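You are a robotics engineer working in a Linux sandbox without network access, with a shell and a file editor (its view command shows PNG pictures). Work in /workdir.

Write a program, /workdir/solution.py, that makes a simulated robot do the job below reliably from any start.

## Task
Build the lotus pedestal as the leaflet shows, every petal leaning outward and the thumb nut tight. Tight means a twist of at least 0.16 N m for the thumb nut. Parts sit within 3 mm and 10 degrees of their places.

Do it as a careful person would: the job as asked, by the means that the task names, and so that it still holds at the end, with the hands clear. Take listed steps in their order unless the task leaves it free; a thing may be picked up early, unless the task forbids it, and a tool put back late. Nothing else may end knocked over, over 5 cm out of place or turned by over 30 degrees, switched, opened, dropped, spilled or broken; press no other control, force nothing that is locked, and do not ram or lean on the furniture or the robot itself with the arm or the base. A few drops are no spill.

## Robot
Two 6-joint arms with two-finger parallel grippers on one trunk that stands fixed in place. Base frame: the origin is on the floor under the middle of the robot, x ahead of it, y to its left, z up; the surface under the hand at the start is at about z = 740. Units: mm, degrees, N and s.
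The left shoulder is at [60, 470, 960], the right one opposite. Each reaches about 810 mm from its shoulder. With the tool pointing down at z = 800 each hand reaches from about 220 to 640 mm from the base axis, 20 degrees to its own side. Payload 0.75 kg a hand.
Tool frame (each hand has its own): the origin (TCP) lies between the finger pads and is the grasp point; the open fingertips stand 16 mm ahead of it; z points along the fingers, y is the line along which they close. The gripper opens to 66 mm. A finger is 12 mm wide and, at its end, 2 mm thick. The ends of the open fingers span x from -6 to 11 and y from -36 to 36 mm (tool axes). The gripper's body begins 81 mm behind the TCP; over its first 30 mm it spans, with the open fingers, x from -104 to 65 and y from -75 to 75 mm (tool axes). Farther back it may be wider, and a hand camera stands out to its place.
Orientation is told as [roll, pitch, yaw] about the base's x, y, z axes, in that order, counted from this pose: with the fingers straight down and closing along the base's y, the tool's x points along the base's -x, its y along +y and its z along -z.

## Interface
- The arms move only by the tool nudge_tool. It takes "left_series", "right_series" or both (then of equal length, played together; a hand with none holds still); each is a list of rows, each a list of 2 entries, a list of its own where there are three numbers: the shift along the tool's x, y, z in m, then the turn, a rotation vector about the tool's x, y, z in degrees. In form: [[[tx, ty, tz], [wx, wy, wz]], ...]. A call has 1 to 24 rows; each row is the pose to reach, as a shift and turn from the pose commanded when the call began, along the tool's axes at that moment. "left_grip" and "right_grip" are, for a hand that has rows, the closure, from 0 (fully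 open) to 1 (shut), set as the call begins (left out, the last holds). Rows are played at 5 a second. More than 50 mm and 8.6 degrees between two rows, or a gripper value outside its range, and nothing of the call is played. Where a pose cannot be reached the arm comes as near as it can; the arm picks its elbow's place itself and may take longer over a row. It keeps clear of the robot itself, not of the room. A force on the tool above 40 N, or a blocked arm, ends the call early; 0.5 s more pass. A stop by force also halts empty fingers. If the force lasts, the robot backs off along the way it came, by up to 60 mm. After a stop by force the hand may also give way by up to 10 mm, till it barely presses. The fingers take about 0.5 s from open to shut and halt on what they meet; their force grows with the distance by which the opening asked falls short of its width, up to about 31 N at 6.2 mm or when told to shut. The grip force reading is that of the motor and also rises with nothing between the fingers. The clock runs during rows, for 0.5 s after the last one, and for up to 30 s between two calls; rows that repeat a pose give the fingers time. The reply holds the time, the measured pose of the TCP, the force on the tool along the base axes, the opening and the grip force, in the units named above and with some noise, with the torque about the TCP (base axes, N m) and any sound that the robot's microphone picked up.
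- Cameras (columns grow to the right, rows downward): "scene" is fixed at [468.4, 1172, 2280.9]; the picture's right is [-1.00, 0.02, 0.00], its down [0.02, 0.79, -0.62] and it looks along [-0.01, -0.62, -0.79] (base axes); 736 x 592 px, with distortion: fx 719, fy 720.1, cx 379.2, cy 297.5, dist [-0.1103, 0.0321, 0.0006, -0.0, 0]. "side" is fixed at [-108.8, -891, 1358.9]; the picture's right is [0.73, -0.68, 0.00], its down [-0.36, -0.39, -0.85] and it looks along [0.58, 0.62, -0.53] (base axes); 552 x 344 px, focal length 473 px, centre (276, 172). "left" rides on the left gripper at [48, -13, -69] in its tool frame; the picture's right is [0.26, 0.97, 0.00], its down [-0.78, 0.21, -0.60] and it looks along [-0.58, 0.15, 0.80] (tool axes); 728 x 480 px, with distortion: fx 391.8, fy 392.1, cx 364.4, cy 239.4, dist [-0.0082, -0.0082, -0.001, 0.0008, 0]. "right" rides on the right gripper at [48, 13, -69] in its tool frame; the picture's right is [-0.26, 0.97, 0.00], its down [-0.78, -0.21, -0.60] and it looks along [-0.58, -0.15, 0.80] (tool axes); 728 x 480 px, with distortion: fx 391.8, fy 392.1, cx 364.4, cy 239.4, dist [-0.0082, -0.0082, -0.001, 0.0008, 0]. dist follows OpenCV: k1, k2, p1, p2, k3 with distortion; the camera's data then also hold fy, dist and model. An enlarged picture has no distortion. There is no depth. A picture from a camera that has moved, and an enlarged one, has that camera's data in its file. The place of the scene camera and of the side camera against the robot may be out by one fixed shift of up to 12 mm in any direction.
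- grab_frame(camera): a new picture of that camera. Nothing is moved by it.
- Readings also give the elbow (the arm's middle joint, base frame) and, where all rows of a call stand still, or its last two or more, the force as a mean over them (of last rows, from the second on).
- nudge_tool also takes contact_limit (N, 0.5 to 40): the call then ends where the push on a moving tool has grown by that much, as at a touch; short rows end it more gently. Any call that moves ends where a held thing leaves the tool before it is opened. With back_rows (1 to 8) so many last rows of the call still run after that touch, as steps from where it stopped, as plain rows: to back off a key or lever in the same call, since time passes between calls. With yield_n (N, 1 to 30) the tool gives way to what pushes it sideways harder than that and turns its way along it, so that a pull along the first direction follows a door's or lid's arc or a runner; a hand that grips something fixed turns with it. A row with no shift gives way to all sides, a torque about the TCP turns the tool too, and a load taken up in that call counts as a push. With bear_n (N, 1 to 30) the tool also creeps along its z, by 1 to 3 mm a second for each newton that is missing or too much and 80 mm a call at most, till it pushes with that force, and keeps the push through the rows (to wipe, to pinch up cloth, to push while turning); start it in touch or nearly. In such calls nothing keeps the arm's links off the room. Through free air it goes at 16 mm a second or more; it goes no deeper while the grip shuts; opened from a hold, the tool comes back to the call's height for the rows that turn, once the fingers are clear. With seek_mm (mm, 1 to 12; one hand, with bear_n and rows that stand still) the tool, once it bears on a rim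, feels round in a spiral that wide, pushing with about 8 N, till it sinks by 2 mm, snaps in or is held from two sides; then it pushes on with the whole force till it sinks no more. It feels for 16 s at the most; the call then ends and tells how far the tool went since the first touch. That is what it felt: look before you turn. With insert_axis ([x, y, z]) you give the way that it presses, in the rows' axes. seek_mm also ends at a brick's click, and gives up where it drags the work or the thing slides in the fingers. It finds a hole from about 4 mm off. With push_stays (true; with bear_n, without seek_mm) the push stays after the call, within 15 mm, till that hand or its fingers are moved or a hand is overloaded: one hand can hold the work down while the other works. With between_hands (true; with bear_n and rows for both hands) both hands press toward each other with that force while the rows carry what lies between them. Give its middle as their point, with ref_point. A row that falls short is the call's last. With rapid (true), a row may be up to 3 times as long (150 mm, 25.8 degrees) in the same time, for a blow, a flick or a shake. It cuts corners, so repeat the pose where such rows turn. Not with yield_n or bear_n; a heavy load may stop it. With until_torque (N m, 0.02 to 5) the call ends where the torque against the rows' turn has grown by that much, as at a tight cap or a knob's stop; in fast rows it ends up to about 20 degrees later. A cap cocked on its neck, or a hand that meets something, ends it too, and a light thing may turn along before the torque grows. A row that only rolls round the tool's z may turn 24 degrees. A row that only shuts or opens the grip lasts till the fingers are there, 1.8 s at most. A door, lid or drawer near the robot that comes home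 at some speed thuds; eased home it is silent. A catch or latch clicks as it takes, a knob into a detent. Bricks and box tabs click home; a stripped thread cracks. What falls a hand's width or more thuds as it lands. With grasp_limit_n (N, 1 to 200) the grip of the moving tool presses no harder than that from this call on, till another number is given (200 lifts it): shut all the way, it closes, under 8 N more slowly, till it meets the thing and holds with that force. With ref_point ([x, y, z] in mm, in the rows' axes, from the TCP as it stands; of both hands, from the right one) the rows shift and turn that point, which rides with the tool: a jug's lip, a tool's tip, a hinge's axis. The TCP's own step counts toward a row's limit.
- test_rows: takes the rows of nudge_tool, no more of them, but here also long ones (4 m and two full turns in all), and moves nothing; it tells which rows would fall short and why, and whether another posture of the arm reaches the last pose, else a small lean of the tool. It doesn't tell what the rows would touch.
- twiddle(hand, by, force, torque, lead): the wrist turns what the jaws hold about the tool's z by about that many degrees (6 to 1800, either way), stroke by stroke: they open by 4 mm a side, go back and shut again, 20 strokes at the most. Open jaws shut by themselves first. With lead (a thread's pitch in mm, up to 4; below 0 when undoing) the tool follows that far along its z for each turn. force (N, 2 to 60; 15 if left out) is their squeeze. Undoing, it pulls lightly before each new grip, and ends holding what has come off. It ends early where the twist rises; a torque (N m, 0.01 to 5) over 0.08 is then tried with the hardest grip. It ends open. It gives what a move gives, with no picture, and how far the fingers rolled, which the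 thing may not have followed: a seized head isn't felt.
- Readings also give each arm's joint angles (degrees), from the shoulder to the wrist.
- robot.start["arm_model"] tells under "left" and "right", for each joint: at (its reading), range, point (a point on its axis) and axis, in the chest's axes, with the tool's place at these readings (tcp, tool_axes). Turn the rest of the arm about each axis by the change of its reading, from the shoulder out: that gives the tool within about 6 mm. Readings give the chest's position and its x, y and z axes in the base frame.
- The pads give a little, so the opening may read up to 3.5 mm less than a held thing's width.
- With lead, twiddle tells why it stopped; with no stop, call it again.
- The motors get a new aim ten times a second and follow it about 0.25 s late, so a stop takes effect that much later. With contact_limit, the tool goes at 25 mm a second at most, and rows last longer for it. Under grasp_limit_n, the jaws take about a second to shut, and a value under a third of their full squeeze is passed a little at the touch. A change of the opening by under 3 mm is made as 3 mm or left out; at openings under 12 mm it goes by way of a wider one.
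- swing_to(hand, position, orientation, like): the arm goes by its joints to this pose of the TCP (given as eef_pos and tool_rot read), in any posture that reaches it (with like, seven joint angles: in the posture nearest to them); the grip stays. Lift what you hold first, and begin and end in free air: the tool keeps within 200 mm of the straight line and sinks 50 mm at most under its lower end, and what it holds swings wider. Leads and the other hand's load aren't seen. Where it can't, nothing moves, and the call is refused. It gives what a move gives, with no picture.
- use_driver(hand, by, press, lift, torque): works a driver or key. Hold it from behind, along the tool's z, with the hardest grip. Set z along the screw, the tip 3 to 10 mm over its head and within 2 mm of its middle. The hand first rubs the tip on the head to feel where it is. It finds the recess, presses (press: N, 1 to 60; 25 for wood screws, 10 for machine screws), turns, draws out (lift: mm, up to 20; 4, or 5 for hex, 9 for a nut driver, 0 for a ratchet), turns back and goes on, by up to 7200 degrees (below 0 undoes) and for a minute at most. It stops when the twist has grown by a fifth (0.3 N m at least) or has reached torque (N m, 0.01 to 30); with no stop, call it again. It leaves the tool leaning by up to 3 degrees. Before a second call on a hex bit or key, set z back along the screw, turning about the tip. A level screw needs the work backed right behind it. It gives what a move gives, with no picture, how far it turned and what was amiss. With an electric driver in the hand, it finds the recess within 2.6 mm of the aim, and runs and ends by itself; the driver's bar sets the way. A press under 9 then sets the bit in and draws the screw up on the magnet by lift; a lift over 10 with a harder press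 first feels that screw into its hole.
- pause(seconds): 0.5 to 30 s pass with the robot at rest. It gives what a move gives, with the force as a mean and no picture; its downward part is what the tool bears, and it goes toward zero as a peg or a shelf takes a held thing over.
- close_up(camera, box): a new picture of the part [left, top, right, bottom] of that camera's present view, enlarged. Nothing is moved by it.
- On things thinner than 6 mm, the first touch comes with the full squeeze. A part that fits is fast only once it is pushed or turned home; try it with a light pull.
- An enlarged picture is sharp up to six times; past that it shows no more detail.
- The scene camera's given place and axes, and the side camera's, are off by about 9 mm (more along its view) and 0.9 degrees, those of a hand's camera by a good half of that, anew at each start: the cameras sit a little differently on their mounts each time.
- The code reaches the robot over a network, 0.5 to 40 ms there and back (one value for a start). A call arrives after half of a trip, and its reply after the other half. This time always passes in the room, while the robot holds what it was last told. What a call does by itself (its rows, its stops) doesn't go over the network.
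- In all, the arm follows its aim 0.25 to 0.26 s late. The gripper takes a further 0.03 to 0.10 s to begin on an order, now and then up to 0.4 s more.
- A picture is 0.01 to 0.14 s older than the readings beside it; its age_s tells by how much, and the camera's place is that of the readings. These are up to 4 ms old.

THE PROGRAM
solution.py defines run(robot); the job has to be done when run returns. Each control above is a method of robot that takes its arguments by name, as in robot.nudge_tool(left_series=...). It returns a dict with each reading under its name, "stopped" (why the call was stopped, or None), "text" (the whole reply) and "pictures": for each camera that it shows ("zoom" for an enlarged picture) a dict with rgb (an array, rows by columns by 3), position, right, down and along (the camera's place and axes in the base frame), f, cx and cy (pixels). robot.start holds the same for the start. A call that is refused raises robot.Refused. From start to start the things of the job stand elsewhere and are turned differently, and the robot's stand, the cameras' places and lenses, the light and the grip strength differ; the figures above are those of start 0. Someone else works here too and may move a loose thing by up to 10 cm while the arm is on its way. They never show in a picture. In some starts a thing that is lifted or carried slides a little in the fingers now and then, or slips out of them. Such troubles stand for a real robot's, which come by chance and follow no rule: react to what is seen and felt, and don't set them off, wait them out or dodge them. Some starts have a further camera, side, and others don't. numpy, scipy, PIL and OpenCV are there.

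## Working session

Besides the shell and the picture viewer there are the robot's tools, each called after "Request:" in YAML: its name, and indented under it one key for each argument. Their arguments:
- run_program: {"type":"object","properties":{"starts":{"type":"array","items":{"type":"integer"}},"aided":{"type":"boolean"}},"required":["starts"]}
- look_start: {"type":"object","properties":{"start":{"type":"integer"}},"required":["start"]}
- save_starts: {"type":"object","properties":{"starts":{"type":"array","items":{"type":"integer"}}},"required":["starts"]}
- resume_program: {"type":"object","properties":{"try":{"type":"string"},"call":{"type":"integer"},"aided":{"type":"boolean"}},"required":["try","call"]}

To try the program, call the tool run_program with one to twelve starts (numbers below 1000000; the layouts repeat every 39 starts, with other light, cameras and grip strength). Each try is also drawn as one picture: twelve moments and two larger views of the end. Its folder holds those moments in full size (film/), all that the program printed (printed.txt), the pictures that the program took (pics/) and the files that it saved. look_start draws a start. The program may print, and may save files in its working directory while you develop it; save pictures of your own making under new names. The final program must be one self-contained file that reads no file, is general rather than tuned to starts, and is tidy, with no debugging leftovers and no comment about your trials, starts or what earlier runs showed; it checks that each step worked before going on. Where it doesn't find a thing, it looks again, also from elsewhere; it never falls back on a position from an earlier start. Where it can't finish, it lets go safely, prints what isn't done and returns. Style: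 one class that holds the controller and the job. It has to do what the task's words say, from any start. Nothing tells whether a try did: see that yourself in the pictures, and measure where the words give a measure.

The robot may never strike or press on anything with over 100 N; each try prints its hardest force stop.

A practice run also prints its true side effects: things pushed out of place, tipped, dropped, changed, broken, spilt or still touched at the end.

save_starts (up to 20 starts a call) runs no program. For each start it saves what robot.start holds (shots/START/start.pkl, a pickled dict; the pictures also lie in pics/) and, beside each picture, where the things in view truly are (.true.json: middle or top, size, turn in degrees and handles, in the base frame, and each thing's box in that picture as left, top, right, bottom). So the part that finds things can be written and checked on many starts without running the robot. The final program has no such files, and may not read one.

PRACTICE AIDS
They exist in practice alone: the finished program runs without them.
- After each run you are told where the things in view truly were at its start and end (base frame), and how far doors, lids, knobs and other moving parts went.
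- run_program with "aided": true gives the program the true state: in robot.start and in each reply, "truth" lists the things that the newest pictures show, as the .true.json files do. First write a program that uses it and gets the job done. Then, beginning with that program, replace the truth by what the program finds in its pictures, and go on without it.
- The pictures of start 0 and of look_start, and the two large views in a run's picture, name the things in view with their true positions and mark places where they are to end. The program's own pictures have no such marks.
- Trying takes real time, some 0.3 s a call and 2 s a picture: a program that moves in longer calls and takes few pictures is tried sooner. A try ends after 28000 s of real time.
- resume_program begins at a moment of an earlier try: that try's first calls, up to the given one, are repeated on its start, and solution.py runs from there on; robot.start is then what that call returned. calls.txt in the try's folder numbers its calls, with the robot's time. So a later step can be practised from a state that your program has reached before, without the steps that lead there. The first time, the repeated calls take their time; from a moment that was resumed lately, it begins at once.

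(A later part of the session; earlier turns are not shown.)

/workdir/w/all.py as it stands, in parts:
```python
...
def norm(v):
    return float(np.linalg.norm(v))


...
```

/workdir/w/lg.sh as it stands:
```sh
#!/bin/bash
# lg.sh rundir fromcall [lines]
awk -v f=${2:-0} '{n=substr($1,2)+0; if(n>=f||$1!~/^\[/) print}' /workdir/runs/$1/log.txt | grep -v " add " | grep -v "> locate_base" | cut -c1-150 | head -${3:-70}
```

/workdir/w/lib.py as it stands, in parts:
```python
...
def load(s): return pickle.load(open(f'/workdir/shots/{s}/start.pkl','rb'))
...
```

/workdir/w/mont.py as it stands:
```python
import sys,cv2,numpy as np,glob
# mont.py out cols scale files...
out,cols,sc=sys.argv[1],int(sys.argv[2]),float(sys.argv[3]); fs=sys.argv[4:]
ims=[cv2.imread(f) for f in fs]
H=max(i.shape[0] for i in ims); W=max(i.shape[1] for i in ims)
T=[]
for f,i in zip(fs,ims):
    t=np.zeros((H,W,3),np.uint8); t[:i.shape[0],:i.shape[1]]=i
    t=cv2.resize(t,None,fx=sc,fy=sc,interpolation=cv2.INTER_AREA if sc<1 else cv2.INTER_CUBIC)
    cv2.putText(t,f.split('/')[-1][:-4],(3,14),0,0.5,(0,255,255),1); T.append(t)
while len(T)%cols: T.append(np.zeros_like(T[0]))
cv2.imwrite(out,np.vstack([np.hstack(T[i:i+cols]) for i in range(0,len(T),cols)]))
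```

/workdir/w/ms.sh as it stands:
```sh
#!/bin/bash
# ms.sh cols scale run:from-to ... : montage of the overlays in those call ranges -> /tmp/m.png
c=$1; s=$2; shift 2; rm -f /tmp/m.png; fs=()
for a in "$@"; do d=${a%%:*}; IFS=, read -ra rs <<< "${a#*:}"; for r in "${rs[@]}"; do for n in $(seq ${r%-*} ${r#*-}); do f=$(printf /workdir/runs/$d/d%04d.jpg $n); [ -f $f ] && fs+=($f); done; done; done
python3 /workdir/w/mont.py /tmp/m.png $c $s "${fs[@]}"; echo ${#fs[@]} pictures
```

```bash
cd /workdir; python3 - <<'E'
import pickle,numpy as np
L=pickle.load(open('runs/028_start23/log.pkl','rb'))
for e in L[295:305]:
    print(e['n'],e['call'],{k:e[k] for k in e if k.startswith('left_') and 'joint' not in k and 'elbow' not in k}, e.get('kw'))
V=pickle.load(open('runs/028_start23/views.pkl','rb'))
for v in V['views']:
    if v['n'] in (294,301,305):
        for t in v['truth']:
            if 'rack' in str(t.get('name','')) or 'petal' in str(t.get('name','')): print(v['n'],{k:t[k] for k in t if k!='box'})
E
cp runs/028_start23/pics/300_zoom.png /tmp/a.png
```

```text
296 nudge_tool {'left_eef_pos': [555.5, 204.6, 788.2], 'left_tool_rot': [-42.3, 31.8, 63.5], 'left_ft_force': [-3.2, 1.4, 1.5], 'left_moment': [-0.12, 0.0, -0.13], 'left_width': 24.0, 'left_grip_force': 0.0} {'left_series': 3}
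297 nudge_tool {'left_eef_pos': [557.6, 205.2, 789.0], 'left_tool_rot': [-42.5, 31.6, 63.4], 'left_ft_force': [-3.9, 1.7, 1.4], 'left_moment': [-0.07, 0.04, -0.16], 'left_width': 24.0, 'left_grip_force': 0.0} {'left_series': 1}
298 nudge_tool {'left_eef_pos': [558.5, 205.4, 789.1], 'left_tool_rot': [-42.5, 31.4, 63.2], 'left_ft_force': [-3.9, 2.5, 3.7], 'left_mean force': [-3.56, 1.74, 3.9], 'left_moment': [-0.12, 0.04, -0.2], 'left_width': 5.3, 'left_grip_force': 33.2} {'grasp_limit_n': 200, 'left_grip': 1.0, 'left_series': 1}
299 nudge_tool {'left_eef_pos': [556.3, 206.8, 832.0], 'left_tool_rot': [-41.9, 31.6, 63.4], 'left_ft_force': [3.3, -0.9, -4.7], 'left_moment': [0.14, -0.04, 0.1], 'left_width': 5.3, 'left_grip_force': 32.6} {'left_series': 5}
300 nudge_tool {'left_eef_pos': [556.1, 206.9, 833.0], 'left_tool_rot': [-41.8, 31.7, 63.5], 'left_ft_force': [3.0, -0.4, -5.7], 'left_moment': [0.1, 0.04, 0.04], 'left_width': 5.3, 'left_grip_force': 32.6} {'right_grip': 0.0, 'right_series': 8}
301 close_up {} {'camera': 'right', 'box': [157, 0, 573, 274]}
302 nudge_tool {'left_eef_pos': [322.7, 2.4, 914.4], 'left_tool_rot': [-37.5, 32.0, 40.6], 'left_ft_force': [-2.3, 3.1, 2.1], 'left_moment': [0.01, 0.12, -0.11], 'left_width': 5.3, 'left_grip_force': 33.2} {'left_series': 14}
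303 nudge_tool {'left_eef_pos': [320.5, 2.5, 900.5], 'left_tool_rot': [-37.5, 31.8, 40.8], 'left_ft_force': [0.5, -0.3, 2.2], 'left_moment': [-0.02, 0.11, -0.15], 'left_width': 5.3, 'left_grip_force': 32.9} {'left_series': 2}
304 nudge_tool {'left_eef_pos': [320.3, 2.7, 899.4], 'left_tool_rot': [-37.4, 31.7, 40.9], 'left_ft_force': [1.1, 0.8, 1.8], 'left_moment': [0.0, 0.06, -0.11], 'left_width': 5.3, 'left_grip_force': 32.9} {'right_grip': 0.0, 'right_series': 7}
305 close_up {} {'camera': 'right', 'box': [127, 0, 553, 281]}
294 {'name': 'petal skirt', 'centre': [363.0, -43.0, 781.0], 'size': [112.0, 112.0, 30.0], 'yaw': 35.0, 'tilt': 0, 'foot_top_z': [766.0, 796.0]}
294 {'name': 'wide petal ring', 'centre': [364.0, -42.0, 849.0], 'size': [92.0, 92.0, 28.0], 'yaw': -30.0, 'tilt': 0, 'foot_top_z': [835.0, 863.0]}
294 {'name': 'narrow petal ring', 'centre': [425.0, 433.0, 753.0], 'size': [60.0, 60.0, 26.0], 'yaw': -131.0, 'tilt': 0, 'foot_top_z': [740.0, 766.0]}
294 {'name': 'large petal', 'centre': [412.0, -70.0, 872.0], 'size': [43.0, 55.0, 68.0], 'yaw': -30.0, 'tilt': 5, 'foot_top_z': [836.0, 907.0]}
294 {'name': 'large petal', 'centre': [647.0, 516.0, 746.0], 'size': [43.0, 55.0, 68.0], 'yaw': -3.0, 'tilt': 56, 'foot_top_z': [710.0, 783.0]}
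294 {'name': 'large petal', 'centre': [489.0, 192.0, 781.0], 'size': [43.0, 55.0, 68.0], 'yaw': 175.0, 'tilt': 5, 'foot_top_z': [745.0, 816.0]}
294 {'name': 'large petal', 'centre': [316.0, -69.0, 872.0], 'size': [43.0, 55.0, 68.0], 'yaw': -150.0, 'tilt': 5, 'foot_top_z': [836.0, 907.0]}
294 {'name': 'large petal', 'centre': [662.0, 382.0, 746.0], 'size': [43.0, 55.0, 68.0], 'yaw': 105.0, 'tilt': 56, 'foot_top_z': [710.0, 783.0]}
294 {'name': 'large petal', 'centre': [558.0, 186.0, 781.0], 'size': [43.0, 55.0, 68.0], 'yaw': 175.0, 'tilt': 5, 'foot_top_z': [745.0, 816.0]}
294 {'name': 'small petal', 'centre': [477.0, -598.0, 746.0], 'size': [34.0, 36.0, 60.0], 'yaw': -24.0, 'tilt': 60, 'foot_top_z': [716.0, 775.0]}
294 {'name': 'small petal', 'centre': [676.0, -354.0, 746.0], 'size': [34.0, 36.0, 60.0], 'yaw': 103.0, 'tilt': 60, 'foot_top_z': [716.0, 775.0]}
301 {'name': 'petal skirt', 'centre': [363.0, -43.0, 781.0], 'size': [112.0, 112.0, 30.0], 'yaw': 35.0, 'tilt': 0, 'foot_top_z': [766.0, 796.0]}
301 {'name': 'wide petal ring', 'centre': [364.0, -42.0, 849.0], 'size': [92.0, 92.0, 28.0], 'yaw': -30.0, 'tilt': 0, 'foot_top_z': [835.0, 863.0]}
301 {'name': 'narrow petal ring', 'centre': [425.0, 433.0, 753.0], 'size': [60.0, 60.0, 26.0], 'yaw': -131.0, 'tilt': 0, 'foot_top_z': [740.0, 766.0]}
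301 {'name': 'large petal', 'centre': [412.0, -70.0, 872.0], 'size': [43.0, 55.0, 68.0], 'yaw': -30.0, 'tilt': 5, 'foot_top_z': [836.0, 907.0]}
301 {'name': 'large petal', 'centre': [647.0, 516.0, 746.0], 'size': [43.0, 55.0, 68.0], 'yaw': -3.0, 'tilt': 56, 'foot_top_z': [710.0, 783.0]}
301 {'name': 'large petal', 'centre': [486.0, 197.0, 818.0], 'size': [43.0, 55.0, 68.0], 'yaw': 177.0, 'tilt': 14, 'foot_top_z': [777.0, 860.0]}
301 {'name': 'large petal', 'centre': [316.0, -69.0, 872.0], 'size': [43.0, 55.0, 68.0], 'yaw': -150.0, 'tilt': 5, 'foot_top_z': [836.0, 907.0]}
301 {'name': 'large petal', 'centre': [662.0, 382.0, 746.0], 'size': [43.0, 55.0, 68.0], 'yaw': 105.0, 'tilt': 56, 'foot_top_z': [710.0, 783.0]}
301 {'name': 'large petal', 'centre': [558.0, 188.0, 825.0], 'size': [43.0, 55.0, 68.0], 'yaw': 179.0, 'tilt': 3, 'foot_top_z': [790.0, 861.0]}
301 {'name': 'small petal', 'centre': [477.0, -598.0, 746.0], 'size': [34.0, 36.0, 60.0], 'yaw': -24.0, 'tilt': 60, 'foot_top_z': [716.0, 775.0]}
301 {'name': 'small petal', 'centre': [676.0, -354.0, 746.0], 'size': [34.0, 36.0, 60.0], 'yaw': 103.0, 'tilt': 60, 'foot_top_z': [716.0, 775.0]}
305 {'name': 'petal skirt', 'centre': [364.0, -43.0, 781.0], 'size': [112.0, 112.0, 30.0], 'yaw': 35.0, 'tilt': 0, 'foot_top_z': [766.0, 796.0]}
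305 {'name': 'wide petal ring', 'centre': [364.0, -42.0, 849.0], 'size': [92.0, 92.0, 28.0], 'yaw': -30.0, 'tilt': 0, 'foot_top_z': [835.0, 863.0]}
305 {'name': 'narrow petal ring', 'centre': [425.0, 433.0, 753.0], 'size': [60.0, 60.0, 26.0], 'yaw': -131.0, 'tilt': 0, 'foot_top_z': [740.0, 766.0]}
305 {'name': 'large petal', 'centre': [412.0, -70.0, 872.0], 'size': [43.0, 55.0, 68.0], 'yaw': -30.0, 'tilt': 5, 'foot_top_z': [836.0, 907.0]}
305 {'name': 'large petal', 'centre': [647.0, 516.0, 746.0], 'size': [43.0, 55.0, 68.0], 'yaw': -3.0, 'tilt': 56, 'foot_top_z': [710.0, 783.0]}
305 {'name': 'large petal', 'centre': [308.0, 316.0, 5.0], 'size': [43.0, 55.0, 68.0], 'yaw': -166.0, 'tilt': 127, 'foot_top_z': [-32.0, 43.0]}
305 {'name': 'large petal', 'centre': [316.0, -69.0, 872.0], 'size': [43.0, 55.0, 68.0], 'yaw': -150.0, 'tilt': 5, 'foot_top_z': [836.0, 907.0]}
305 {'name': 'large petal', 'centre': [662.0, 382.0, 746.0], 'size': [43.0, 55.0, 68.0], 'yaw': 105.0, 'tilt': 56, 'foot_top_z': [710.0, 783.0]}
305 {'name': 'large petal', 'centre': [315.0, -16.0, 893.0], 'size': [43.0, 55.0, 68.0], 'yaw': 147.0, 'tilt': 14, 'foot_top_z': [852.0, 933.0]}
305 {'name': 'small petal', 'centre': [477.0, -598.0, 746.0], 'size': [34.0, 36.0, 60.0], 'yaw': -24.0, 'tilt': 60, 'foot_top_z': [716.0, 775.0]}
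305 {'name': 'small petal', 'centre': [676.0, -354.0, 746.0], 'size': [34.0, 36.0, 60.0], 'yaw': 103.0, 'tilt': 60, 'foot_top_z': [716.0, 775.0]}
```

View /workdir/runs/028_start23/pics/300_zoom.png

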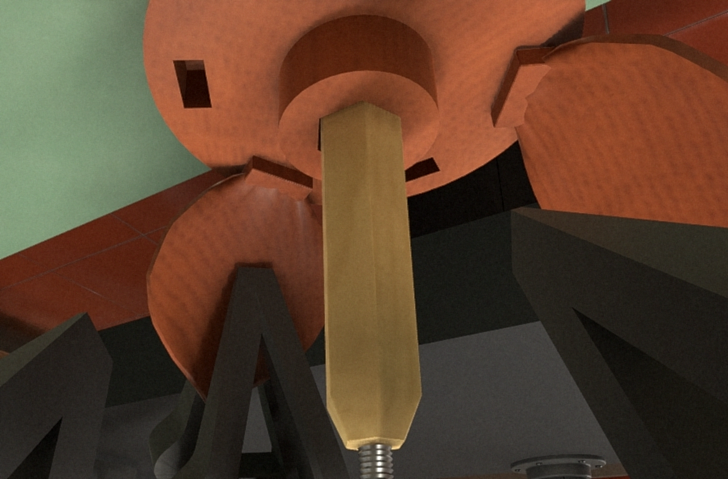

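```bash
cd /workdir; bash w/lg.sh 028_start10 615 400 | grep -v -E "true_view|settle|petal_in|stands_on|lower|peck" | cut -c1-130 | head -150
```

```text
[617 1050s]   grip right -> 34.70
[618 1051s]   grip right -> 34.30
[620 1053s]   measure_load right -> 0.86 [-1.1 -0.5 -0.5 0.3 -0.2 -1.0]
[620 1053s] > hand_over right
[620 1053s]  meeting right -> ([372.8 -122.1 1048.5 -88.7 131.4 20.4],{width=5.13 style=(0,0) cost=0.43})
[622 1061s]  STOPPED nudge_tool stopped in row 2 (right hand): the held thing left the tool; the commanded pose is now the measure
[622 1061s]  SOUND heard: thud
[623 1061s]  anchor left -> None
[625 1065s]  anchor right -> None
[626 1067s]  !! hand_over RuntimeError('the small petal slipped')
[627 1068s] > fetch right small petal@[444.6 -370.5 746.1]
[627 1068s]  > inspect right small petal@[444.6 -370.5 746.1]
[629 1070s]  plan_petal_grasp right -> {width=35.72 style=(0,0,0) cost=0.36 opening=47.72 room=10.00}
[629 1070s]  > take right small petal@[444.5 -370.9 746.0] {width=35.72 style=(0,0,0) cost=0.36 opening=47.72 room=10.00}
[635 1078s]   grip right -> 35.10
[636 1079s]   grip right -> 34.30
[638 1080s]   measure_load right -> 0.84 [1.7 -0.7 -1.0 0.4 0.4 -2.0]
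[638 1080s] > hand_over right
[638 1080s]  meeting right -> ([392.1 -120.6 1044.9 -126.9 77.6 54.4],{width=5.13 style=(0,180) cost=0.52})
[641 1089s]  measure_load right -> 0.82 [0.6 0.2 0.1 -0.0 -0.4 -0.2]
[644 1093s]  grip left -> 5.50
[645 1094s]  grip right -> 46.00
[647 1096s]  grip right -> 65.90
[648 1096s]  measure_load left -> 0.85 [0.6 1.2 -1.8 0.5 0.2 2.7]
[648 1096s] > insert left
[656 1110s]  measure_load left -> 0.77 [-0.5 -2.2 -2.3 0.7 -0.2 -2.5]
[663 1118s]  grip left -> 21.10
[664 1119s]  > confirm_petal right small petal [-19.9 -11.5 137.0 0.0 0.0 -149.9]
[665 1119s] > arrange_base 100
[667 1122s]  > shift_base right [390.4 -29.0 740.0 0.0 0.0 60.1]
[673 1129s]   grip right -> 15.60
[678 1144s]   grip right -> 35.90
[680 1145s] > fetch right small petal@[632.0 -520.8 746.5]
[680 1145s]  > inspect right small petal@[632.0 -520.8 746.5]
[682 1149s]  plan_petal_grasp right -> {width=35.72 style=(0,-15,0) cost=0.69 opening=47.72 room=10.00}
[682 1149s]  > take right small petal@[631.4 -520.6 746.4] {width=35.72 style=(0,-15,0) cost=0.69 opening=47.72 room=10.00}
[687 1158s]   grip right -> 34.70
[688 1159s]   grip right -> 34.30
[690 1161s]   measure_load right -> 0.80 [2.1 -0.5 -1.5 1.1 0.3 -0.6]
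[690 1161s] > hand_over right
[690 1161s]  meeting right -> ([373.7 -78.1 1051.4 -83.7 118.0 32.0],{width=5.13 style=(0,0) cost=0.57})
[693 1170s]  measure_load right -> 0.86 [0.4 0.6 -0.2 0.0 0.2 -0.1]
[698 1175s]  grip left -> 5.50
[699 1176s]  grip right -> 46.40
[701 1178s]  grip right -> 65.90
[702 1178s]  measure_load left -> 0.75 [0.0 -0.5 -0.6 -1.1 -0.5 -1.6]
[702 1178s] > insert left
[711 1198s]  measure_load left -> 0.78 [2.0 0.4 -3.4 0.0 -0.1 -1.7]
[718 1204s]  grip left -> 21.40
[719 1206s]  > confirm_petal right small petal [-0.1 23.0 137.0 0.0 0.0 90.3]
[720 1206s] > arrange_base -125
[722 1210s]  > shift_base right [389.9 -28.2 740.0 0.0 0.0 -64.1]
[726 1217s]   grip right -> 15.60
[731 1234s]   grip right -> 36.30
[733 1236s] > fetch left small petal@[587.9 227.1 745.9]
[733 1236s]  > inspect left small petal@[587.9 227.1 745.9]
[737 1242s]   identify_afresh small petal@[587.9 227.1 745.9] -> small petal@[559.4 304.1 746.8]
[737 1242s]   !! inspect RuntimeError("the small petal isn't where it was")
[738 1246s] > fetch left small petal@[559.4 304.1 746.8]
[738 1246s]  > inspect left small petal@[559.4 304.1 746.8]
[742 1280s]   identify_afresh small petal@[559.4 304.1 746.8] -> small petal@[559.4 304.1 746.8] cpu 95
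[742 1280s]   !! inspect RuntimeError("the small petal isn't where it was")
[743 1312s] > arrange_base -115
[745 1316s]  > shift_base right [392.4 -26.5 740.0 0.0 0.0 -176.2]
[749 1322s]   grip right -> 15.60
[754 1337s]   grip right -> 35.90
[756 1338s] > fetch right small petal@[503.7 -119.2 746.6]
[756 1338s]  > inspect right small petal@[503.7 -119.2 746.6]
[758 1342s]  plan_petal_grasp right -> {width=38.47 style=(-30,-15,0) cost=1.46 opening=50.47 room=8.63}
[758 1342s]  > take right small petal@[504.4 -117.6 746.6] {width=38.47 style=(-30,-15,0) cost=1.46 opening=50.47 room=8.63}
[763 1348s]   grip right -> 37.80
[764 1349s]   grip right -> 35.90
[766 1351s]   measure_load right -> 0.83 [5.3 -2.6 -1.4 -0.8 0.7 -7.0]
[766 1351s] > hand_over right
[766 1351s]  meeting right -> ([425.5 -69.3 1045.9 -82.4 93.1 -17.6],{width=5.13 style=(-12,0) cost=1.54})
[769 1360s]  measure_load right -> 0.79 [-0.4 0.9 -0.7 -0.4 -0.0 0.0]
[772 1364s]  grip left -> 5.50
[773 1364s]  grip right -> 47.60
[775 1367s]  grip right -> 65.50
[776 1367s]  measure_load left -> 0.83 [0.2 -0.1 0.4 -0.7 -0.2 -2.4]
[776 1367s] > insert left
[787 1389s]  !! insert RuntimeError('the slot is taken')
[788 1390s] > insert left
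[792 1397s]  > arrange_base -70
[794 1399s]   > shift_base right [391.7 -26.6 740.0 0.0 0.0 -125.9]
[794 1399s]   > shift_base right [391.7 -26.6 740.0 0.0 0.0 -90.9]
[794 1399s]   !! arrange_base RuntimeError("the base can't be moved")
[795 1400s] > insert left
[797 1401s]  > arrange_base -70
[799 1402s]   > shift_base right [392.4 -24.9 740.0 0.0 0.0 -125.4]
[799 1402s]   > shift_base right [392.4 -24.9 740.0 0.0 0.0 -90.4]
[799 1402s]   !! arrange_base RuntimeError("the base can't be moved")
[800 1403s] > lay_down left
[803 1411s]  grip left -> 21.10
[804 1412s] > fetch left small petal@[469.7 354.0 751.9]
[804 1412s]  > inspect left small petal@[469.7 354.0 751.9]
[808 1430s]   identify_afresh small petal@[469.7 354.0 751.9] -> small petal@[470.5 362.2 745.7]
[808 1430s]  plan_petal_grasp left -> {width=35.72 style=(0,0,0) cost=0.41 opening=47.72 room=10.00}
[808 1430s]  > take left small petal@[470.5 362.2 745.7] {width=35.72 style=(0,0,0) cost=0.41 opening=47.72 room=10.00}
[813 1438s]   grip left -> 35.10
[814 1439s]   grip left -> 34.30
[816 1440s]   measure_load left -> 0.86 [0.2 -0.1 0.6 -0.4 -0.2 0.0]
[816 1440s] > hand_over left
[816 1440s]  meeting left -> ([365.5 110.3 993.7 65.3 116.0 28.1],{width=5.13 style=(0,180) cost=0.45})
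[819 1450s]  measure_load left -> 0.82 [-0.3 -0.2 0.2 -0.1 -0.0 -0.1]
[823 1454s]  grip right -> 5.10
[824 1455s]  grip left -> 46.40
[826 1457s]  grip left -> 65.90
[827 1457s]  measure_load right -> 0.78 [0.4 -1.3 0.4 1.0 -0.3 0.8]
[827 1457s] > insert right
[836 1474s]  measure_load right -> 0.71 [1.2 0.0 -1.9 -0.3 -0.2 1.9]
[843 1480s]  grip right -> 21.10
[844 1482s]  > confirm_petal left small petal [-0.2 -23.0 137.0 0.0 0.0 -90.5]
[845 1482s] > arrange_base 125
[847 1485s]  > shift_base right [392.3 -24.7 740.0 0.0 0.0 69.2]
[851 1491s]   grip right -> 16.00
[856 1507s]   grip right -> 35.90
[858 1509s] > fetch right small petal@[695.5 -325.9 746.4]
[858 1509s]  > inspect right small petal@[695.5 -325.9 746.4]
[861 1517s]  plan_petal_grasp right -> None
[861 1517s]  plan_push right -> None
[861 1517s]  !! fetch RuntimeError('the small petal can be neither gripped nor pushed free')
[862 1520s] > fetch right small petal@[695.6 -325.7 746.2]
[862 1520s]  > inspect right small petal@[695.6 -325.7 746.2]
[867 1527s]   identify_afresh small petal@[695.6 -325.4 746.4] -> small petal@[695.6 -325.4 746.4]
[867 1527s]  plan_petal_grasp right -> None
[867 1527s]  plan_push right -> {worth=2.10 change=[-6.9 -15.2 0.0 0.0 0.0 27.0]}
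[867 1527s]  > push right small petal@[695.6 -325.4 746.4] {worth=2.10 change=[-6.9 -15.2 0.0 0.0 0.0 27.0]}
[873 1542s] > fetch right small petal@[697.6 -346.8 746.4]
[873 1542s]  > inspect right small petal@[697.6 -346.8 746.4]
[878 1550s]   identify_afresh small petal@[697.6 -346.8 746.4] -> small petal@[689.0 -338.3 746.5]
[878 1550s]  plan_petal_grasp right -> None
[878 1550s]  plan_push right -> {worth=0.55 change=[-0.8 -7.9 0.0 0.0 0.0 25.4]}
[878 1550s]  > push right small petal@[689.0 -338.3 746.5] {worth=0.55 change=[-0.8 -7.9 0.0 0.0 0.0 25.4]}
[884 1566s] > fetch right small petal@[696.5 -352.1 746.5]
[884 1566s]  > inspect right small petal@[696.5 -352.1 746.5]
[888 1571s]   identify_afresh small petal@[696.5 -352.1 746.5] -> small petal@[687.0 -344.6 745.7]
[888 1571s]  plan_petal_grasp right -> {width=36.34 style=(15,-27,180) cost=4.05 opening=48.34 room=0.95}
[888 1571s]  > take right small petal@[687.0 -344.6 745.7] {width=36.34 style=(15,-27,180) cost=4.05 opening=48.34 room=0.95}
[893 1579s]   grip right -> 35.90
[895 1580s]   measure_load right -> 0.85 [-0.3 -0.2 -1.1 -0.8 0.9 -0.3]
[895 1580s] > hand_over right
[895 1580s]  meeting right -> ([399.9 -165.2 994.4 -45.6 -121.9 -19.1],{width=5.13 style=(12,180) cost=0.51})
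[899 1595s]  measure_load right -> 0.90 [0.3 0.3 0.2 0.9 -1.1 0.6]
[902 1600s]  grip left -> 5.50
[903 1601s]  grip right -> 47.60
[905 1603s]  grip right -> 65.90
[906 1603s]  measure_load left -> 0.90 [-0.1 -0.4 -0.1 2.8 -1.3 0.0]
[906 1603s] > insert left
[915 1623s]  measure_load left -> 0.79 [3.1 2.4 -2.8 -1.1 0.6 0.9]
```

```bash
cd /workdir; bash w/lg.sh 028_start10 916 400 | grep -v -E "true_view|settle|petal_in|stands_on|lower|peck|grip " | cut -c1-130 | head -48; rm -f /tmp/m.png; bash w/ms.sh 3 0.7 028_start10:930-973
```

```text
[923 1632s]  > confirm_petal right small petal [20.0 11.3 137.0 0.0 0.0 29.6]
[924 1632s] > count_petals
[928 1640s] > count_petals
[932 1642s] > search_for small petal
[932 1642s]  > survey right 30.40
[949 1671s] > arrange_base 60
[951 1675s]  > shift_base right [391.6 -25.7 740.0 0.0 0.0 129.6]
[961 1691s] > fetch right small petal@[618.1 -297.7 746.8]
[961 1691s]  > inspect right small petal@[618.1 -297.7 746.8]
[963 1696s]  plan_petal_grasp right -> None
[963 1696s]  plan_push right -> None
[963 1696s]  !! fetch RuntimeError('the small petal can be neither gripped nor pushed free')
[964 1700s] > fetch right small petal@[618.1 -297.7 746.8]
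[964 1700s]  > inspect right small petal@[618.1 -297.7 746.8]
[968 1703s]   identify_afresh small petal@[561.1 -295.1 752.4] -> small petal@[561.1 -295.1 752.4]
[968 1703s]  plan_petal_grasp right -> None
[968 1703s]  plan_push right -> None
[968 1703s]  !! fetch RuntimeError('the small petal can be neither gripped nor pushed free')
[969 1709s] > fetch right small petal@[561.1 -295.1 752.4]
[969 1709s]  > inspect right small petal@[561.1 -295.1 752.4]
[973 1714s]   identify_afresh small petal@[561.1 -295.1 752.4] -> small petal@[561.1 -295.1 752.4]
[973 1714s]   !! inspect RuntimeError("the small petal isn't where it was")
[974 1718s] > count_petals
[978 1723s] > search_for small petal
[978 1723s]  > survey right -44.83
[994 1748s]  > survey left -44.83
[1011 1777s]  !! search_for RuntimeError('no small petal is to be seen')
[1012 1808s] > count_petals
[1016 1814s] > search_for small petal
[1016 1814s]  > survey right 35.72
[1032 1839s] > arrange_base 110
[1034 1845s]  > shift_base right [391.7 -26.6 740.0 0.0 0.0 -119.9]
[1045 1867s] > fetch left small petal@[590.7 236.9 752.2]
[1045 1867s]  > inspect left small petal@[590.7 236.9 752.2]
[1049 1902s]   identify_afresh small petal@[590.7 236.9 752.2] -> small petal@[590.7 236.9 752.2] cpu 117
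[1049 1902s]   !! inspect RuntimeError("the small petal isn't where it was")
[1050 1934s] > count_petals
[1054 1939s] > search_for small petal
[1054 1939s]  > survey right -7.84
[1070 1964s] > arrange_base -65
[1072 1969s]  > shift_base right [391.4 -27.1 740.0 0.0 0.0 175.5]
[1082 1986s] > fetch right small petal@[618.4 -297.7 746.8]
[1082 1986s]  > inspect right small petal@[618.4 -297.7 746.8]
[1084 1990s]  plan_petal_grasp right -> None
[1084 1990s]  plan_push right -> None
[1084 1990s]  !! fetch RuntimeError('the small petal can be neither gripped nor pushed free')
[1085 1993s] > fetch right small petal@[618.4 -297.7 746.8]
[1085 1993s]  > inspect right small petal@[618.4 -297.7 746.8]
17 pictures
```

```bash
cd /workdir; rm -f /tmp/m.png; bash w/ms.sh 3 0.7 028_start10:963-973,1084; python3 - <<'E'
import pickle,numpy as np
V=pickle.load(open('runs/028_start10/views.pkl','rb'))
W=V['checks'][max(V['checks'])]
for n,p,s in W['things']:
    if s is None: print(n,p[:3,3].round(1), np.degrees(np.arctan2(p[1,0],p[0,0])).round())
print(W['table'].round(2))
E
```

```text
6 pictures
leaflet [553.7 -57.6 741.3] -0.0
small rack [ 613.1 -389.7  739.9] -0.0
seed pod [ 471.7 -452.6  740.9] 2.0
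thumb nut [ 376.  -214.1  737.8] 2.0
large rack [ 617.5 -214.8  740. ] -0.0
small petal [ 603.8 -302.3  763.9] 171.0
[[ 1.0000e+00  1.0000e-02  0.0000e+00  7.4638e+02]
 [-1.0000e-02  1.0000e+00  0.0000e+00 -4.6640e+01]
 [ 0.0000e+00  0.0000e+00  1.0000e+00  7.4000e+02]
 [ 0.0000e+00  0.0000e+00  0.0000e+00  1.0000e+00]]
```

View /tmp/m.png

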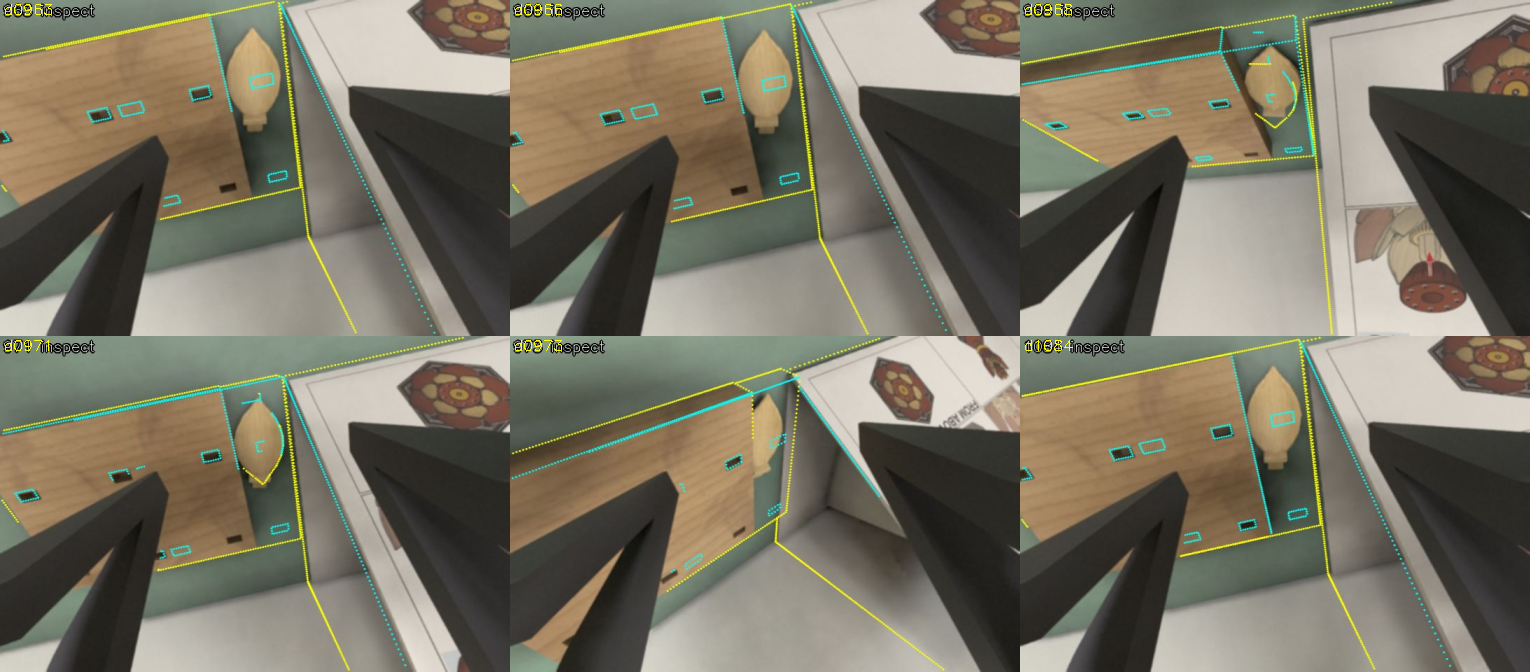

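```bash
cd /workdir; cat > /tmp/rk.py <<'E'
import pickle,numpy as np,sys,glob
for d in sys.argv[1:]:
    V=pickle.load(open(d+'/views.pkl','rb')); last=None
    print('==',d)
    for v in V['views']:
        W=v.get('world')
        if not W or W['table'] is None: continue
        r=[(n,p[:2,3]) for n,p,s in W['things'] if 'rack' in n or n=='leaflet']; r.sort(key=lambda x:x[0])
        if last is None or len(r)!=len(last) or any(np.linalg.norm(a[1]-b[1])>12 for a,b in zip(r,last)):
            print(v['n'],v['tag'],[(n,tuple(p.round().astype(int).tolist())) for n,p in r]); last=r
E
python3 /tmp/rk.py runs/028_start*[0-9] 2>&1 | cut -c1-200 | head -70; cat src/d_vision.py | sed -n 150,320p
```

```text
== runs/028_start1
73 survey [('large rack', (616, 353)), ('leaflet', (547, 7)), ('small rack', (610, -307))]
== runs/028_start10
108 survey [('large rack', (613, -371)), ('leaflet', (554, -58)), ('small rack', (613, -389))]
1155 survey [('large rack', (617, -215)), ('leaflet', (554, -58)), ('small rack', (613, -390))]
== runs/028_start13
75 survey [('large rack', (605, 374)), ('leaflet', (551, 17)), ('small rack', (623, -329))]
== runs/028_start18
71 survey [('large rack', (574, 400)), ('leaflet', (496, 51)), ('small rack', (566, -287))]
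== runs/028_start19
73 survey [('large rack', (631, 415)), ('leaflet', (546, 63)), ('small rack', (613, -282))]
== runs/028_start20
73 survey [('large rack', (572, 247)), ('leaflet', (496, -84)), ('small rack', (561, -444))]
== runs/028_start22
73 survey [('large rack', (550, 309)), ('leaflet', (499, -41)), ('small rack', (572, -380))]
== runs/028_start23
75 survey [('large rack', (555, 297)), ('leaflet', (499, -59)), ('small rack', (561, -388))]
282 inspect [('large rack', (537, 266)), ('leaflet', (499, -59)), ('small rack', (561, -388))]
== runs/028_start24
73 survey [('large rack', (571, 301)), ('leaflet', (499, -32)), ('small rack', (564, -388))]
== runs/028_start25
73 survey [('large rack', (563, 369)), ('leaflet', (501, 24)), ('small rack', (580, -320))]
== runs/028_start7
71 survey [('large rack', (547, 355)), ('leaflet', (490, -2)), ('small rack', (563, -334))]
== runs/028_start8
73 survey [('large rack', (609, 405)), ('leaflet', (542, 62)), ('small rack', (586, -264))]
    row, column = np.unravel_index(score.argmax(), score.shape)
    pixels = np.array([column - r, row - r]) * 2
    way = view.pose[:3, :2] @ (pixels / scale)
    if level:
        way = on_level(view, project(view, middle) + pixels, middle[2]) - middle
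    return shift(way) @ pose, float(score.max() / len(kinds))


def fit(view, shape, pose, slack, others=(), tint=None, reaches=(16, 8, 4), expected=None):
    """Draws the shape's edges onto the picture's: the pose, and the share of edges that bear it out.

    slack is how far the pose may be from the expected one: six standard deviations (mm and
    degrees along the base axes), or their covariance.
    """
    expected = pose if expected is None else expected
    slack = np.asarray(slack, float)
    prior = np.linalg.inv(np.diag(slack ** 2) if slack.ndim == 1 else slack)
    for reach in reaches:
        marks = edge_points(view, shape, pose, others, most=260 if reach < 6 else 150)
        count = len(marks.points)
        if count < 12:
            return Record(pose=pose, support=0.0, count=count, length=0.0, share=0.0, spread=np.linalg.inv(prior))
        offsets, weights = edges_across(view, marks, reach, tint)
        rates = pixel_rates(view, marks, pose[:3, 3])
        drift, step = step_between(expected, pose), np.zeros(6)
        for sigma in np.geomspace(reach / 2, max(reach / 7, 0.7), 7):
            miss = offsets - (rates @ step)[:, None]
            belief = weights * np.exp(-0.5 * (miss / sigma) ** 2)
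            belief /= belief.sum(1, keepdims=True) + 0.15
            trust = min(1.0, 100 / count) / max(sigma, 1.0) ** 2
            stiffness = trust * (rates.T * belief.sum(1)) @ rates + prior
            step += np.linalg.solve(stiffness, trust * rates.T @ (belief * miss).sum(1) - prior @ (drift + step))
        pose = moved(pose, step)
    miss = offsets - (rates @ step)[:, None]
    allowed = max(1.2, 0.3 * view.f / norm(marks.points.mean(0) - view.pose[:3, 3]))
    hits = (np.minimum(2 * weights, 1) * np.exp(-0.5 * (miss / allowed) ** 2)).max(1)
    return Record(pose=pose, support=float(hits.mean()), count=count, length=marks.length, share=marks.share,
                  spread=np.linalg.inv(stiffness))


# ---------------------------------------------------------------- telling things apart

ON_A_LEVEL = [8, 8, 1.2, 0.6, 0.6, 12]
ANYHOW = [8, 8, 8, 14, 14, 14]


def is_one_of(thing, things):
    return any(thing is other for other in things)


def middle_of(thing):
    return carry(thing.pose, thing.kind.solid.middle)


def corners_of(kind, pose):
    return carry(pose, kind.shape.points)


def rested(kind, pose, level):
    """The pose, lowered or raised until the part rests on that level."""
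    return shift(Z * (level - corners_of(kind, pose)[:, 2].min())) @ pose


def lies_level(thing):
    """Whether a thing lies as on a bare top: a petal on its back, any other part upright."""
    axis = -(thing.pose @ thing.kind.blade)[:3, 0] if is_one_of(thing.kind, PETALS) else thing.pose[:3, 2]
    return angle_between(axis, Z) < 3.5


def slack_of(thing):
    return [3, 3, 1.2, 0.5, 0.5, 4] if lies_level(thing) else [3, 3, 3, 5, 5, 5]


def usual_attitudes(kind):
    if is_one_of(kind, PETALS):
        return [frame([0, 0, 0], heading(yaw), -Z) @ inverse(kind.blade) for yaw in range(0, 360, 15)]
    if is_one_of(kind, RACKS):
        return [turn(Z * yaw) for yaw in range(-20, 21, 4)]
    return [turn(Z * yaw) for yaw in range(0, max(kind.period, 1), 10)]


def odd_attitudes(kind):
    """How a part may lean on others or lie after a fall."""
    if is_one_of(kind, PETALS):
        tilts = [heading(way) * tilt for tilt in (25, 50, 75) for way in range(0, 360, 60 if tilt < 40 else 45)]
        return [turn(tilt) @ flat for tilt in tilts + [X * 180] for flat in usual_attitudes(kind)[::2]]
    if is_one_of(kind, RACKS):
        return []
    return [turn(X * 180) @ usual for usual in usual_attitudes(kind)] + [
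        turn(heading(way) * tilt) for tilt in (25, 90, 155) for way in range(0, 360, 30)]


def doubt_of(view, shape, pose, share=1.0):
    """How far a view may misplace a shape: by a share of its camera's error, and more along the line of sight."""
    sight = np.r_[pose[:3, 3] - view.pose[:3, 3], 0, 0, 0] / max(np.ptp(shape.points, axis=0).max() / 1.3, 50)
    return np.diag(np.repeat([view.error, 1.0], 3) * share) ** 2 + np.outer(sight, sight)


def fit_across(views, kind, pose, slack, others, leeway=5.0):
    """Fits a part in each view in turn, from up to leeway mm off, and then in all of them together."""
    def counts(found):
        return found.support > 0.45 and (found.share > 0.15 or found.length > 1000)

    expected, prior, single = pose, np.diag(np.power(slack, -2.0)), len(views) == 1
    for view in views:
        reach = int(np.clip(leeway * view.f / norm(pose[:3, 3] - view.pose[:3, 3]), 8, 40))
        found = fit(view, kind.shape, pose, slack, others, kind.tint, (reach, reach * 2 // 3, reach // 3 + 2, 4))
        if counts(found):
            pose, slack = found.pose, found.spread + doubt_of(view, kind.shape, pose)
    doubts = [doubt_of(view, kind.shape, pose, 0.15 if single else 1.0) for view in views]
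    checks = [fit(view, kind.shape, pose, doubt, others, kind.tint, (4,) if single else (9, 4))
              for view, doubt in zip(views, doubts)]
    stiffness, pull = prior, prior @ step_between(pose, expected)
    for check, weight in zip(checks, np.linalg.inv(doubts)):
        if counts(check):
            stiffness = stiffness + weight - weight @ check.spread @ weight
            pull = pull + weight @ step_between(pose, check.pose)
    pose = moved(pose, np.linalg.solve(stiffness, pull))
    sight, sunk = pose[:3, 3] - views[0].pose[:3, 3], TABLE - 2.5 - corners_of(kind, pose)[:, 2].min()
    shares = np.array([check.share for check in checks]) + 1e-6
    return Record(kind=kind, pose=shift(sight * max(sunk, 0) / min(sight[2], -30)) @ pose, length=checks[0].length,
                  share=shares.max(), support=float(shares ** 2 @ [check.support for check in checks] / (shares ** 2).sum()))


def best_match(views, guesses, reach, others, possible=bool, tried=5):
    """The (kind, pose, slack) guess that explains most of the edges about it, fitted."""
    slid = [(*slide(views[0], kind.shape, pose, reach or kind.solid.radius * 0.7 + 6, others, level=True), kind, slack)
            for kind, pose, slack in guesses]
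    slid.sort(key=lambda entry: -entry[1])
    chosen = [entry for index, entry in enumerate(slid)
              if sum(earlier[2] is entry[2] for earlier in slid[:index]) < tried and entry[1] > 0.45 * slid[0][1]]
    fits = [fit_across(views, kind, pose, slack, others) for pose, _, kind, slack in chosen]
    return next(filter(possible, sorted(fits, key=merit, reverse=True)), None)


def merit(found):
    return (found.support - 0.5) * np.sqrt(found.length) if found else -np.inf


def identify(views, pixel, kinds, others, possible, level=TABLE, reach=None):
    """What shows at a pixel of the first view, or None."""
    def guesses(attitudes, slack, lift):
        for kind in kinds:
            for attitude in attitudes(kind):
                pose = rested(kind, attitude, level + lift)
                middle = carry(pose, kind.solid.middle)
                yield kind, shift(on_level(views[0], pixel, middle[2]) - middle) @ pose, slack

    found = best_match(views, guesses(usual_attitudes, ON_A_LEVEL, 0), reach, others, possible)
    if found and found.support > 0.5 and is_one_of(found.kind, PETALS):
        freed = fit_across(views, found.kind, found.pose, ANYHOW, others)
        found = freed if freed.support > found.support + 0.04 and possible(freed) else found
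    if reach is None and not (found and found.support > 0.8):
        odd = best_match(views, guesses(odd_attitudes, ANYHOW, 2), reach, others, possible, tried=12)
        found = odd if odd and merit(odd) > merit(found) * 1.2 else found
    return found if found and found.support > 0.6 and found.share > 0.25 else None


def outline_of_table(views):
    """The ranges of x and y that the green top covers, along its own sides, and its yaw."""
    cells = np.dstack([*np.meshgrid(np.arange(150, 900, 3.0), np.arange(-900, 900, 3.0)), np.full((600, 250), TABLE)])
    green = np.zeros(cells.shape[:2], np.uint8)
    for view in views:
        mask = cv2.morphologyEx((greenness(view.smooth) > 0.5).astype(np.uint8), cv2.MORPH_OPEN, np.ones((7, 7)))
        green |= cv2.remap(mask, project(view, cells).astype(np.float32), None, cv2.INTER_NEAREST)
    _, labels, sizes, _ = cv2.connectedComponentsWithStats(green)
    points = cells[(labels > 0) & (sizes[labels, 4] > 2000)]
    yaw = min(np.arange(-12, 12.1, 0.25), key=lambda angle: np.ptp(np.percentile(points @ heading(angle), [0.3, 99.7])))
    return np.percentile(points @ about_z(yaw)[:, :2], [0.2, 99.8], axis=0).T, yaw
```

```bash
cd /workdir; bash w/lg.sh 028_start19 345 400 | grep -v -E "true_view|settle|petal_in|stands_on|lower|peck|grip " | cut -c1-130 | head -75;  rm -f /tmp/m.png; bash w/ms.sh 3 0.7 028_start19:355,370,455-479
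```

```text
[348 552s] > fetch left large petal@[707.1 429.4 763.5]
[348 552s]  > inspect left large petal@[707.1 429.4 763.5]
[352 565s]   identify_afresh large petal@[707.1 429.4 763.5] -> large petal@[707.1 429.4 763.5]
[352 565s]   !! inspect RuntimeError("the large petal isn't where it was")
[353 569s] > fetch left large petal@[667.2 515.7 748.0]
[353 569s]  > inspect left large petal@[667.2 515.7 748.0]
[355 572s]  plan_petal_grasp left -> None
[355 572s]  plan_push left -> None
[355 572s]  !! fetch RuntimeError('the large petal can be neither gripped nor pushed free')
[356 576s] > fetch left large petal@[667.2 515.7 748.0]
[356 576s]  > inspect left large petal@[667.2 515.7 748.0]
[360 579s]   identify_afresh large petal@[666.8 515.7 748.8] -> large petal@[666.8 515.7 748.8]
[360 579s]  plan_petal_grasp left -> None
[360 579s]  plan_push left -> None
[360 579s]  !! fetch RuntimeError('the large petal can be neither gripped nor pushed free')
[361 585s] > fetch left large petal@[666.8 515.7 748.8]
[361 585s]  > inspect left large petal@[666.8 515.7 748.8]
[365 589s]   identify_afresh large petal@[666.0 515.7 749.1] -> large petal@[666.0 515.7 749.1]
[365 589s]  plan_petal_grasp left -> None
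[365 589s]  plan_push left -> None
[365 589s]  !! fetch RuntimeError('the large petal can be neither gripped nor pushed free')
[366 594s] > fetch left large petal@[666.0 515.7 749.1]
[366 594s]  > inspect left large petal@[666.0 515.7 749.1]
[370 599s]   identify_afresh large petal@[666.1 515.9 749.3] -> large petal@[666.1 515.9 749.3]
[370 599s]  plan_petal_grasp left -> None
[370 599s]  plan_push left -> {worth=-0.17 change=[6.7 -6.4 0.0 0.0 0.0 -17.1]}
[370 599s]  > push left large petal@[666.1 515.9 749.3] {worth=-0.17 change=[6.7 -6.4 0.0 0.0 0.0 -17.1]}
[375 611s] > fetch left large petal@[711.1 521.2 746.4]
[375 611s]  > inspect left large petal@[711.1 521.2 746.4]
[379 619s]   identify_afresh large petal@[709.3 521.1 747.7] -> large petal@[709.3 521.1 747.7]
[379 619s]  plan_petal_grasp left -> None
[379 619s]  plan_push left -> {worth=17.33 change=[-10.6 39.4 0.0 0.0 0.0 86.1]}
[379 619s]  > push left large petal@[709.3 521.1 747.7] {worth=17.33 change=[-10.6 39.4 0.0 0.0 0.0 86.1]}
[384 632s] > fetch left large petal@[704.0 600.3 747.7]
[384 632s]  > inspect left large petal@[704.0 600.3 747.7]
[388 638s]   identify_afresh large petal@[704.0 600.3 747.7] -> large petal@[699.2 566.8 747.6]
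[388 638s]  plan_petal_grasp left -> {width=54.51 style=(0,15,0) cost=1.01 opening=66 room=10.00}
[388 638s]  > take left large petal@[699.2 566.8 747.6] {width=54.51 style=(0,15,0) cost=1.01 opening=66 room=10.00}
[398 652s]   measure_load left -> 0.92 [-0.1 -0.2 0.5 -0.3 0.2 -0.1]
[398 652s] > hand_over left
[398 652s]  meeting left -> ([361.5 90.8 989.6 51.8 122.7 19.4],{width=6.43 style=(0,180) cost=0.18})
[402 665s]  measure_load left -> 0.82 [0.5 -0.7 0.3 0.0 -1.1 0.2]
[409 671s]  measure_load right -> 0.81 [0.8 -1.5 -0.6 2.1 0.7 2.5]
[409 671s] > insert right
[418 688s]  measure_load right -> 0.79 [-4.4 2.7 0.2 -2.2 1.0 -2.3]
[424 695s]  > confirm_petal left large petal [18.5 -30.9 109.0 0.0 0.0 -59.1]
[425 695s] > arrange_base -60
[427 700s]  > shift_base right [386.9 -44.9 740.0 0.0 0.0 -105.3]
[439 720s] > fetch left large petal@[667.5 514.1 748.3]
[439 720s]  > inspect left large petal@[667.5 514.1 748.3]
[443 726s]   identify_afresh large petal@[667.4 513.5 749.0] -> large petal@[667.4 513.5 749.0]
[443 726s]  plan_petal_grasp left -> None
[443 726s]  plan_push left -> {worth=-0.13 change=[-4.5 -6.4 0.0 0.0 0.0 14.8]}
[443 726s]  > push left large petal@[667.4 513.5 749.0] {worth=-0.13 change=[-4.5 -6.4 0.0 0.0 0.0 14.8]}
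[448 739s] > fetch left large petal@[658.2 513.0 749.0]
[448 739s]  > inspect left large petal@[658.2 513.0 749.0]
[452 745s]   identify_afresh large petal@[665.9 512.8 749.3] -> large petal@[665.9 512.8 749.3]
[452 745s]  plan_petal_grasp left -> None
[452 745s]  plan_push left -> None cpu 4
[452 745s]  !! fetch RuntimeError('the large petal can be neither gripped nor pushed free')
[453 752s] > fetch left large petal@[665.9 512.8 749.3]
[453 752s]  > inspect left large petal@[665.9 512.8 749.3]
[457 758s]   identify_afresh large petal@[666.1 512.9 749.2] -> large petal@[666.1 512.9 749.2]
[457 758s]  plan_petal_grasp left -> None
[457 758s]  plan_push left -> {worth=-0.29 change=[4.0 -4.2 0.0 0.0 0.0 -19.5]} cpu 4
[457 758s]  > push left large petal@[666.1 512.9 749.2] {worth=-0.29 change=[4.0 -4.2 0.0 0.0 0.0 -19.5]}
[464 773s] > fetch left large petal@[673.8 499.4 749.2]
[464 773s]  > inspect left large petal@[673.8 499.4 749.2]
[468 778s]   identify_afresh large petal@[666.2 513.0 748.7] -> large petal@[666.2 513.0 748.7]
[468 778s]  plan_petal_grasp left -> None
[468 778s]  plan_push left -> {worth=-0.19 change=[4.8 -3.5 0.0 0.0 0.0 -18.5]}
[468 778s]  > push left large petal@[666.2 513.0 748.7] {worth=-0.19 change=[4.8 -3.5 0.0 0.0 0.0 -18.5]}
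[475 790s] > fetch left large petal@[674.7 500.7 748.7]
[475 790s]  > inspect left large petal@[674.7 500.7 748.7]
[479 796s]   identify_afresh large petal@[668.3 509.7 748.6] -> large petal@[668.3 509.7 748.6]
8 pictures
```

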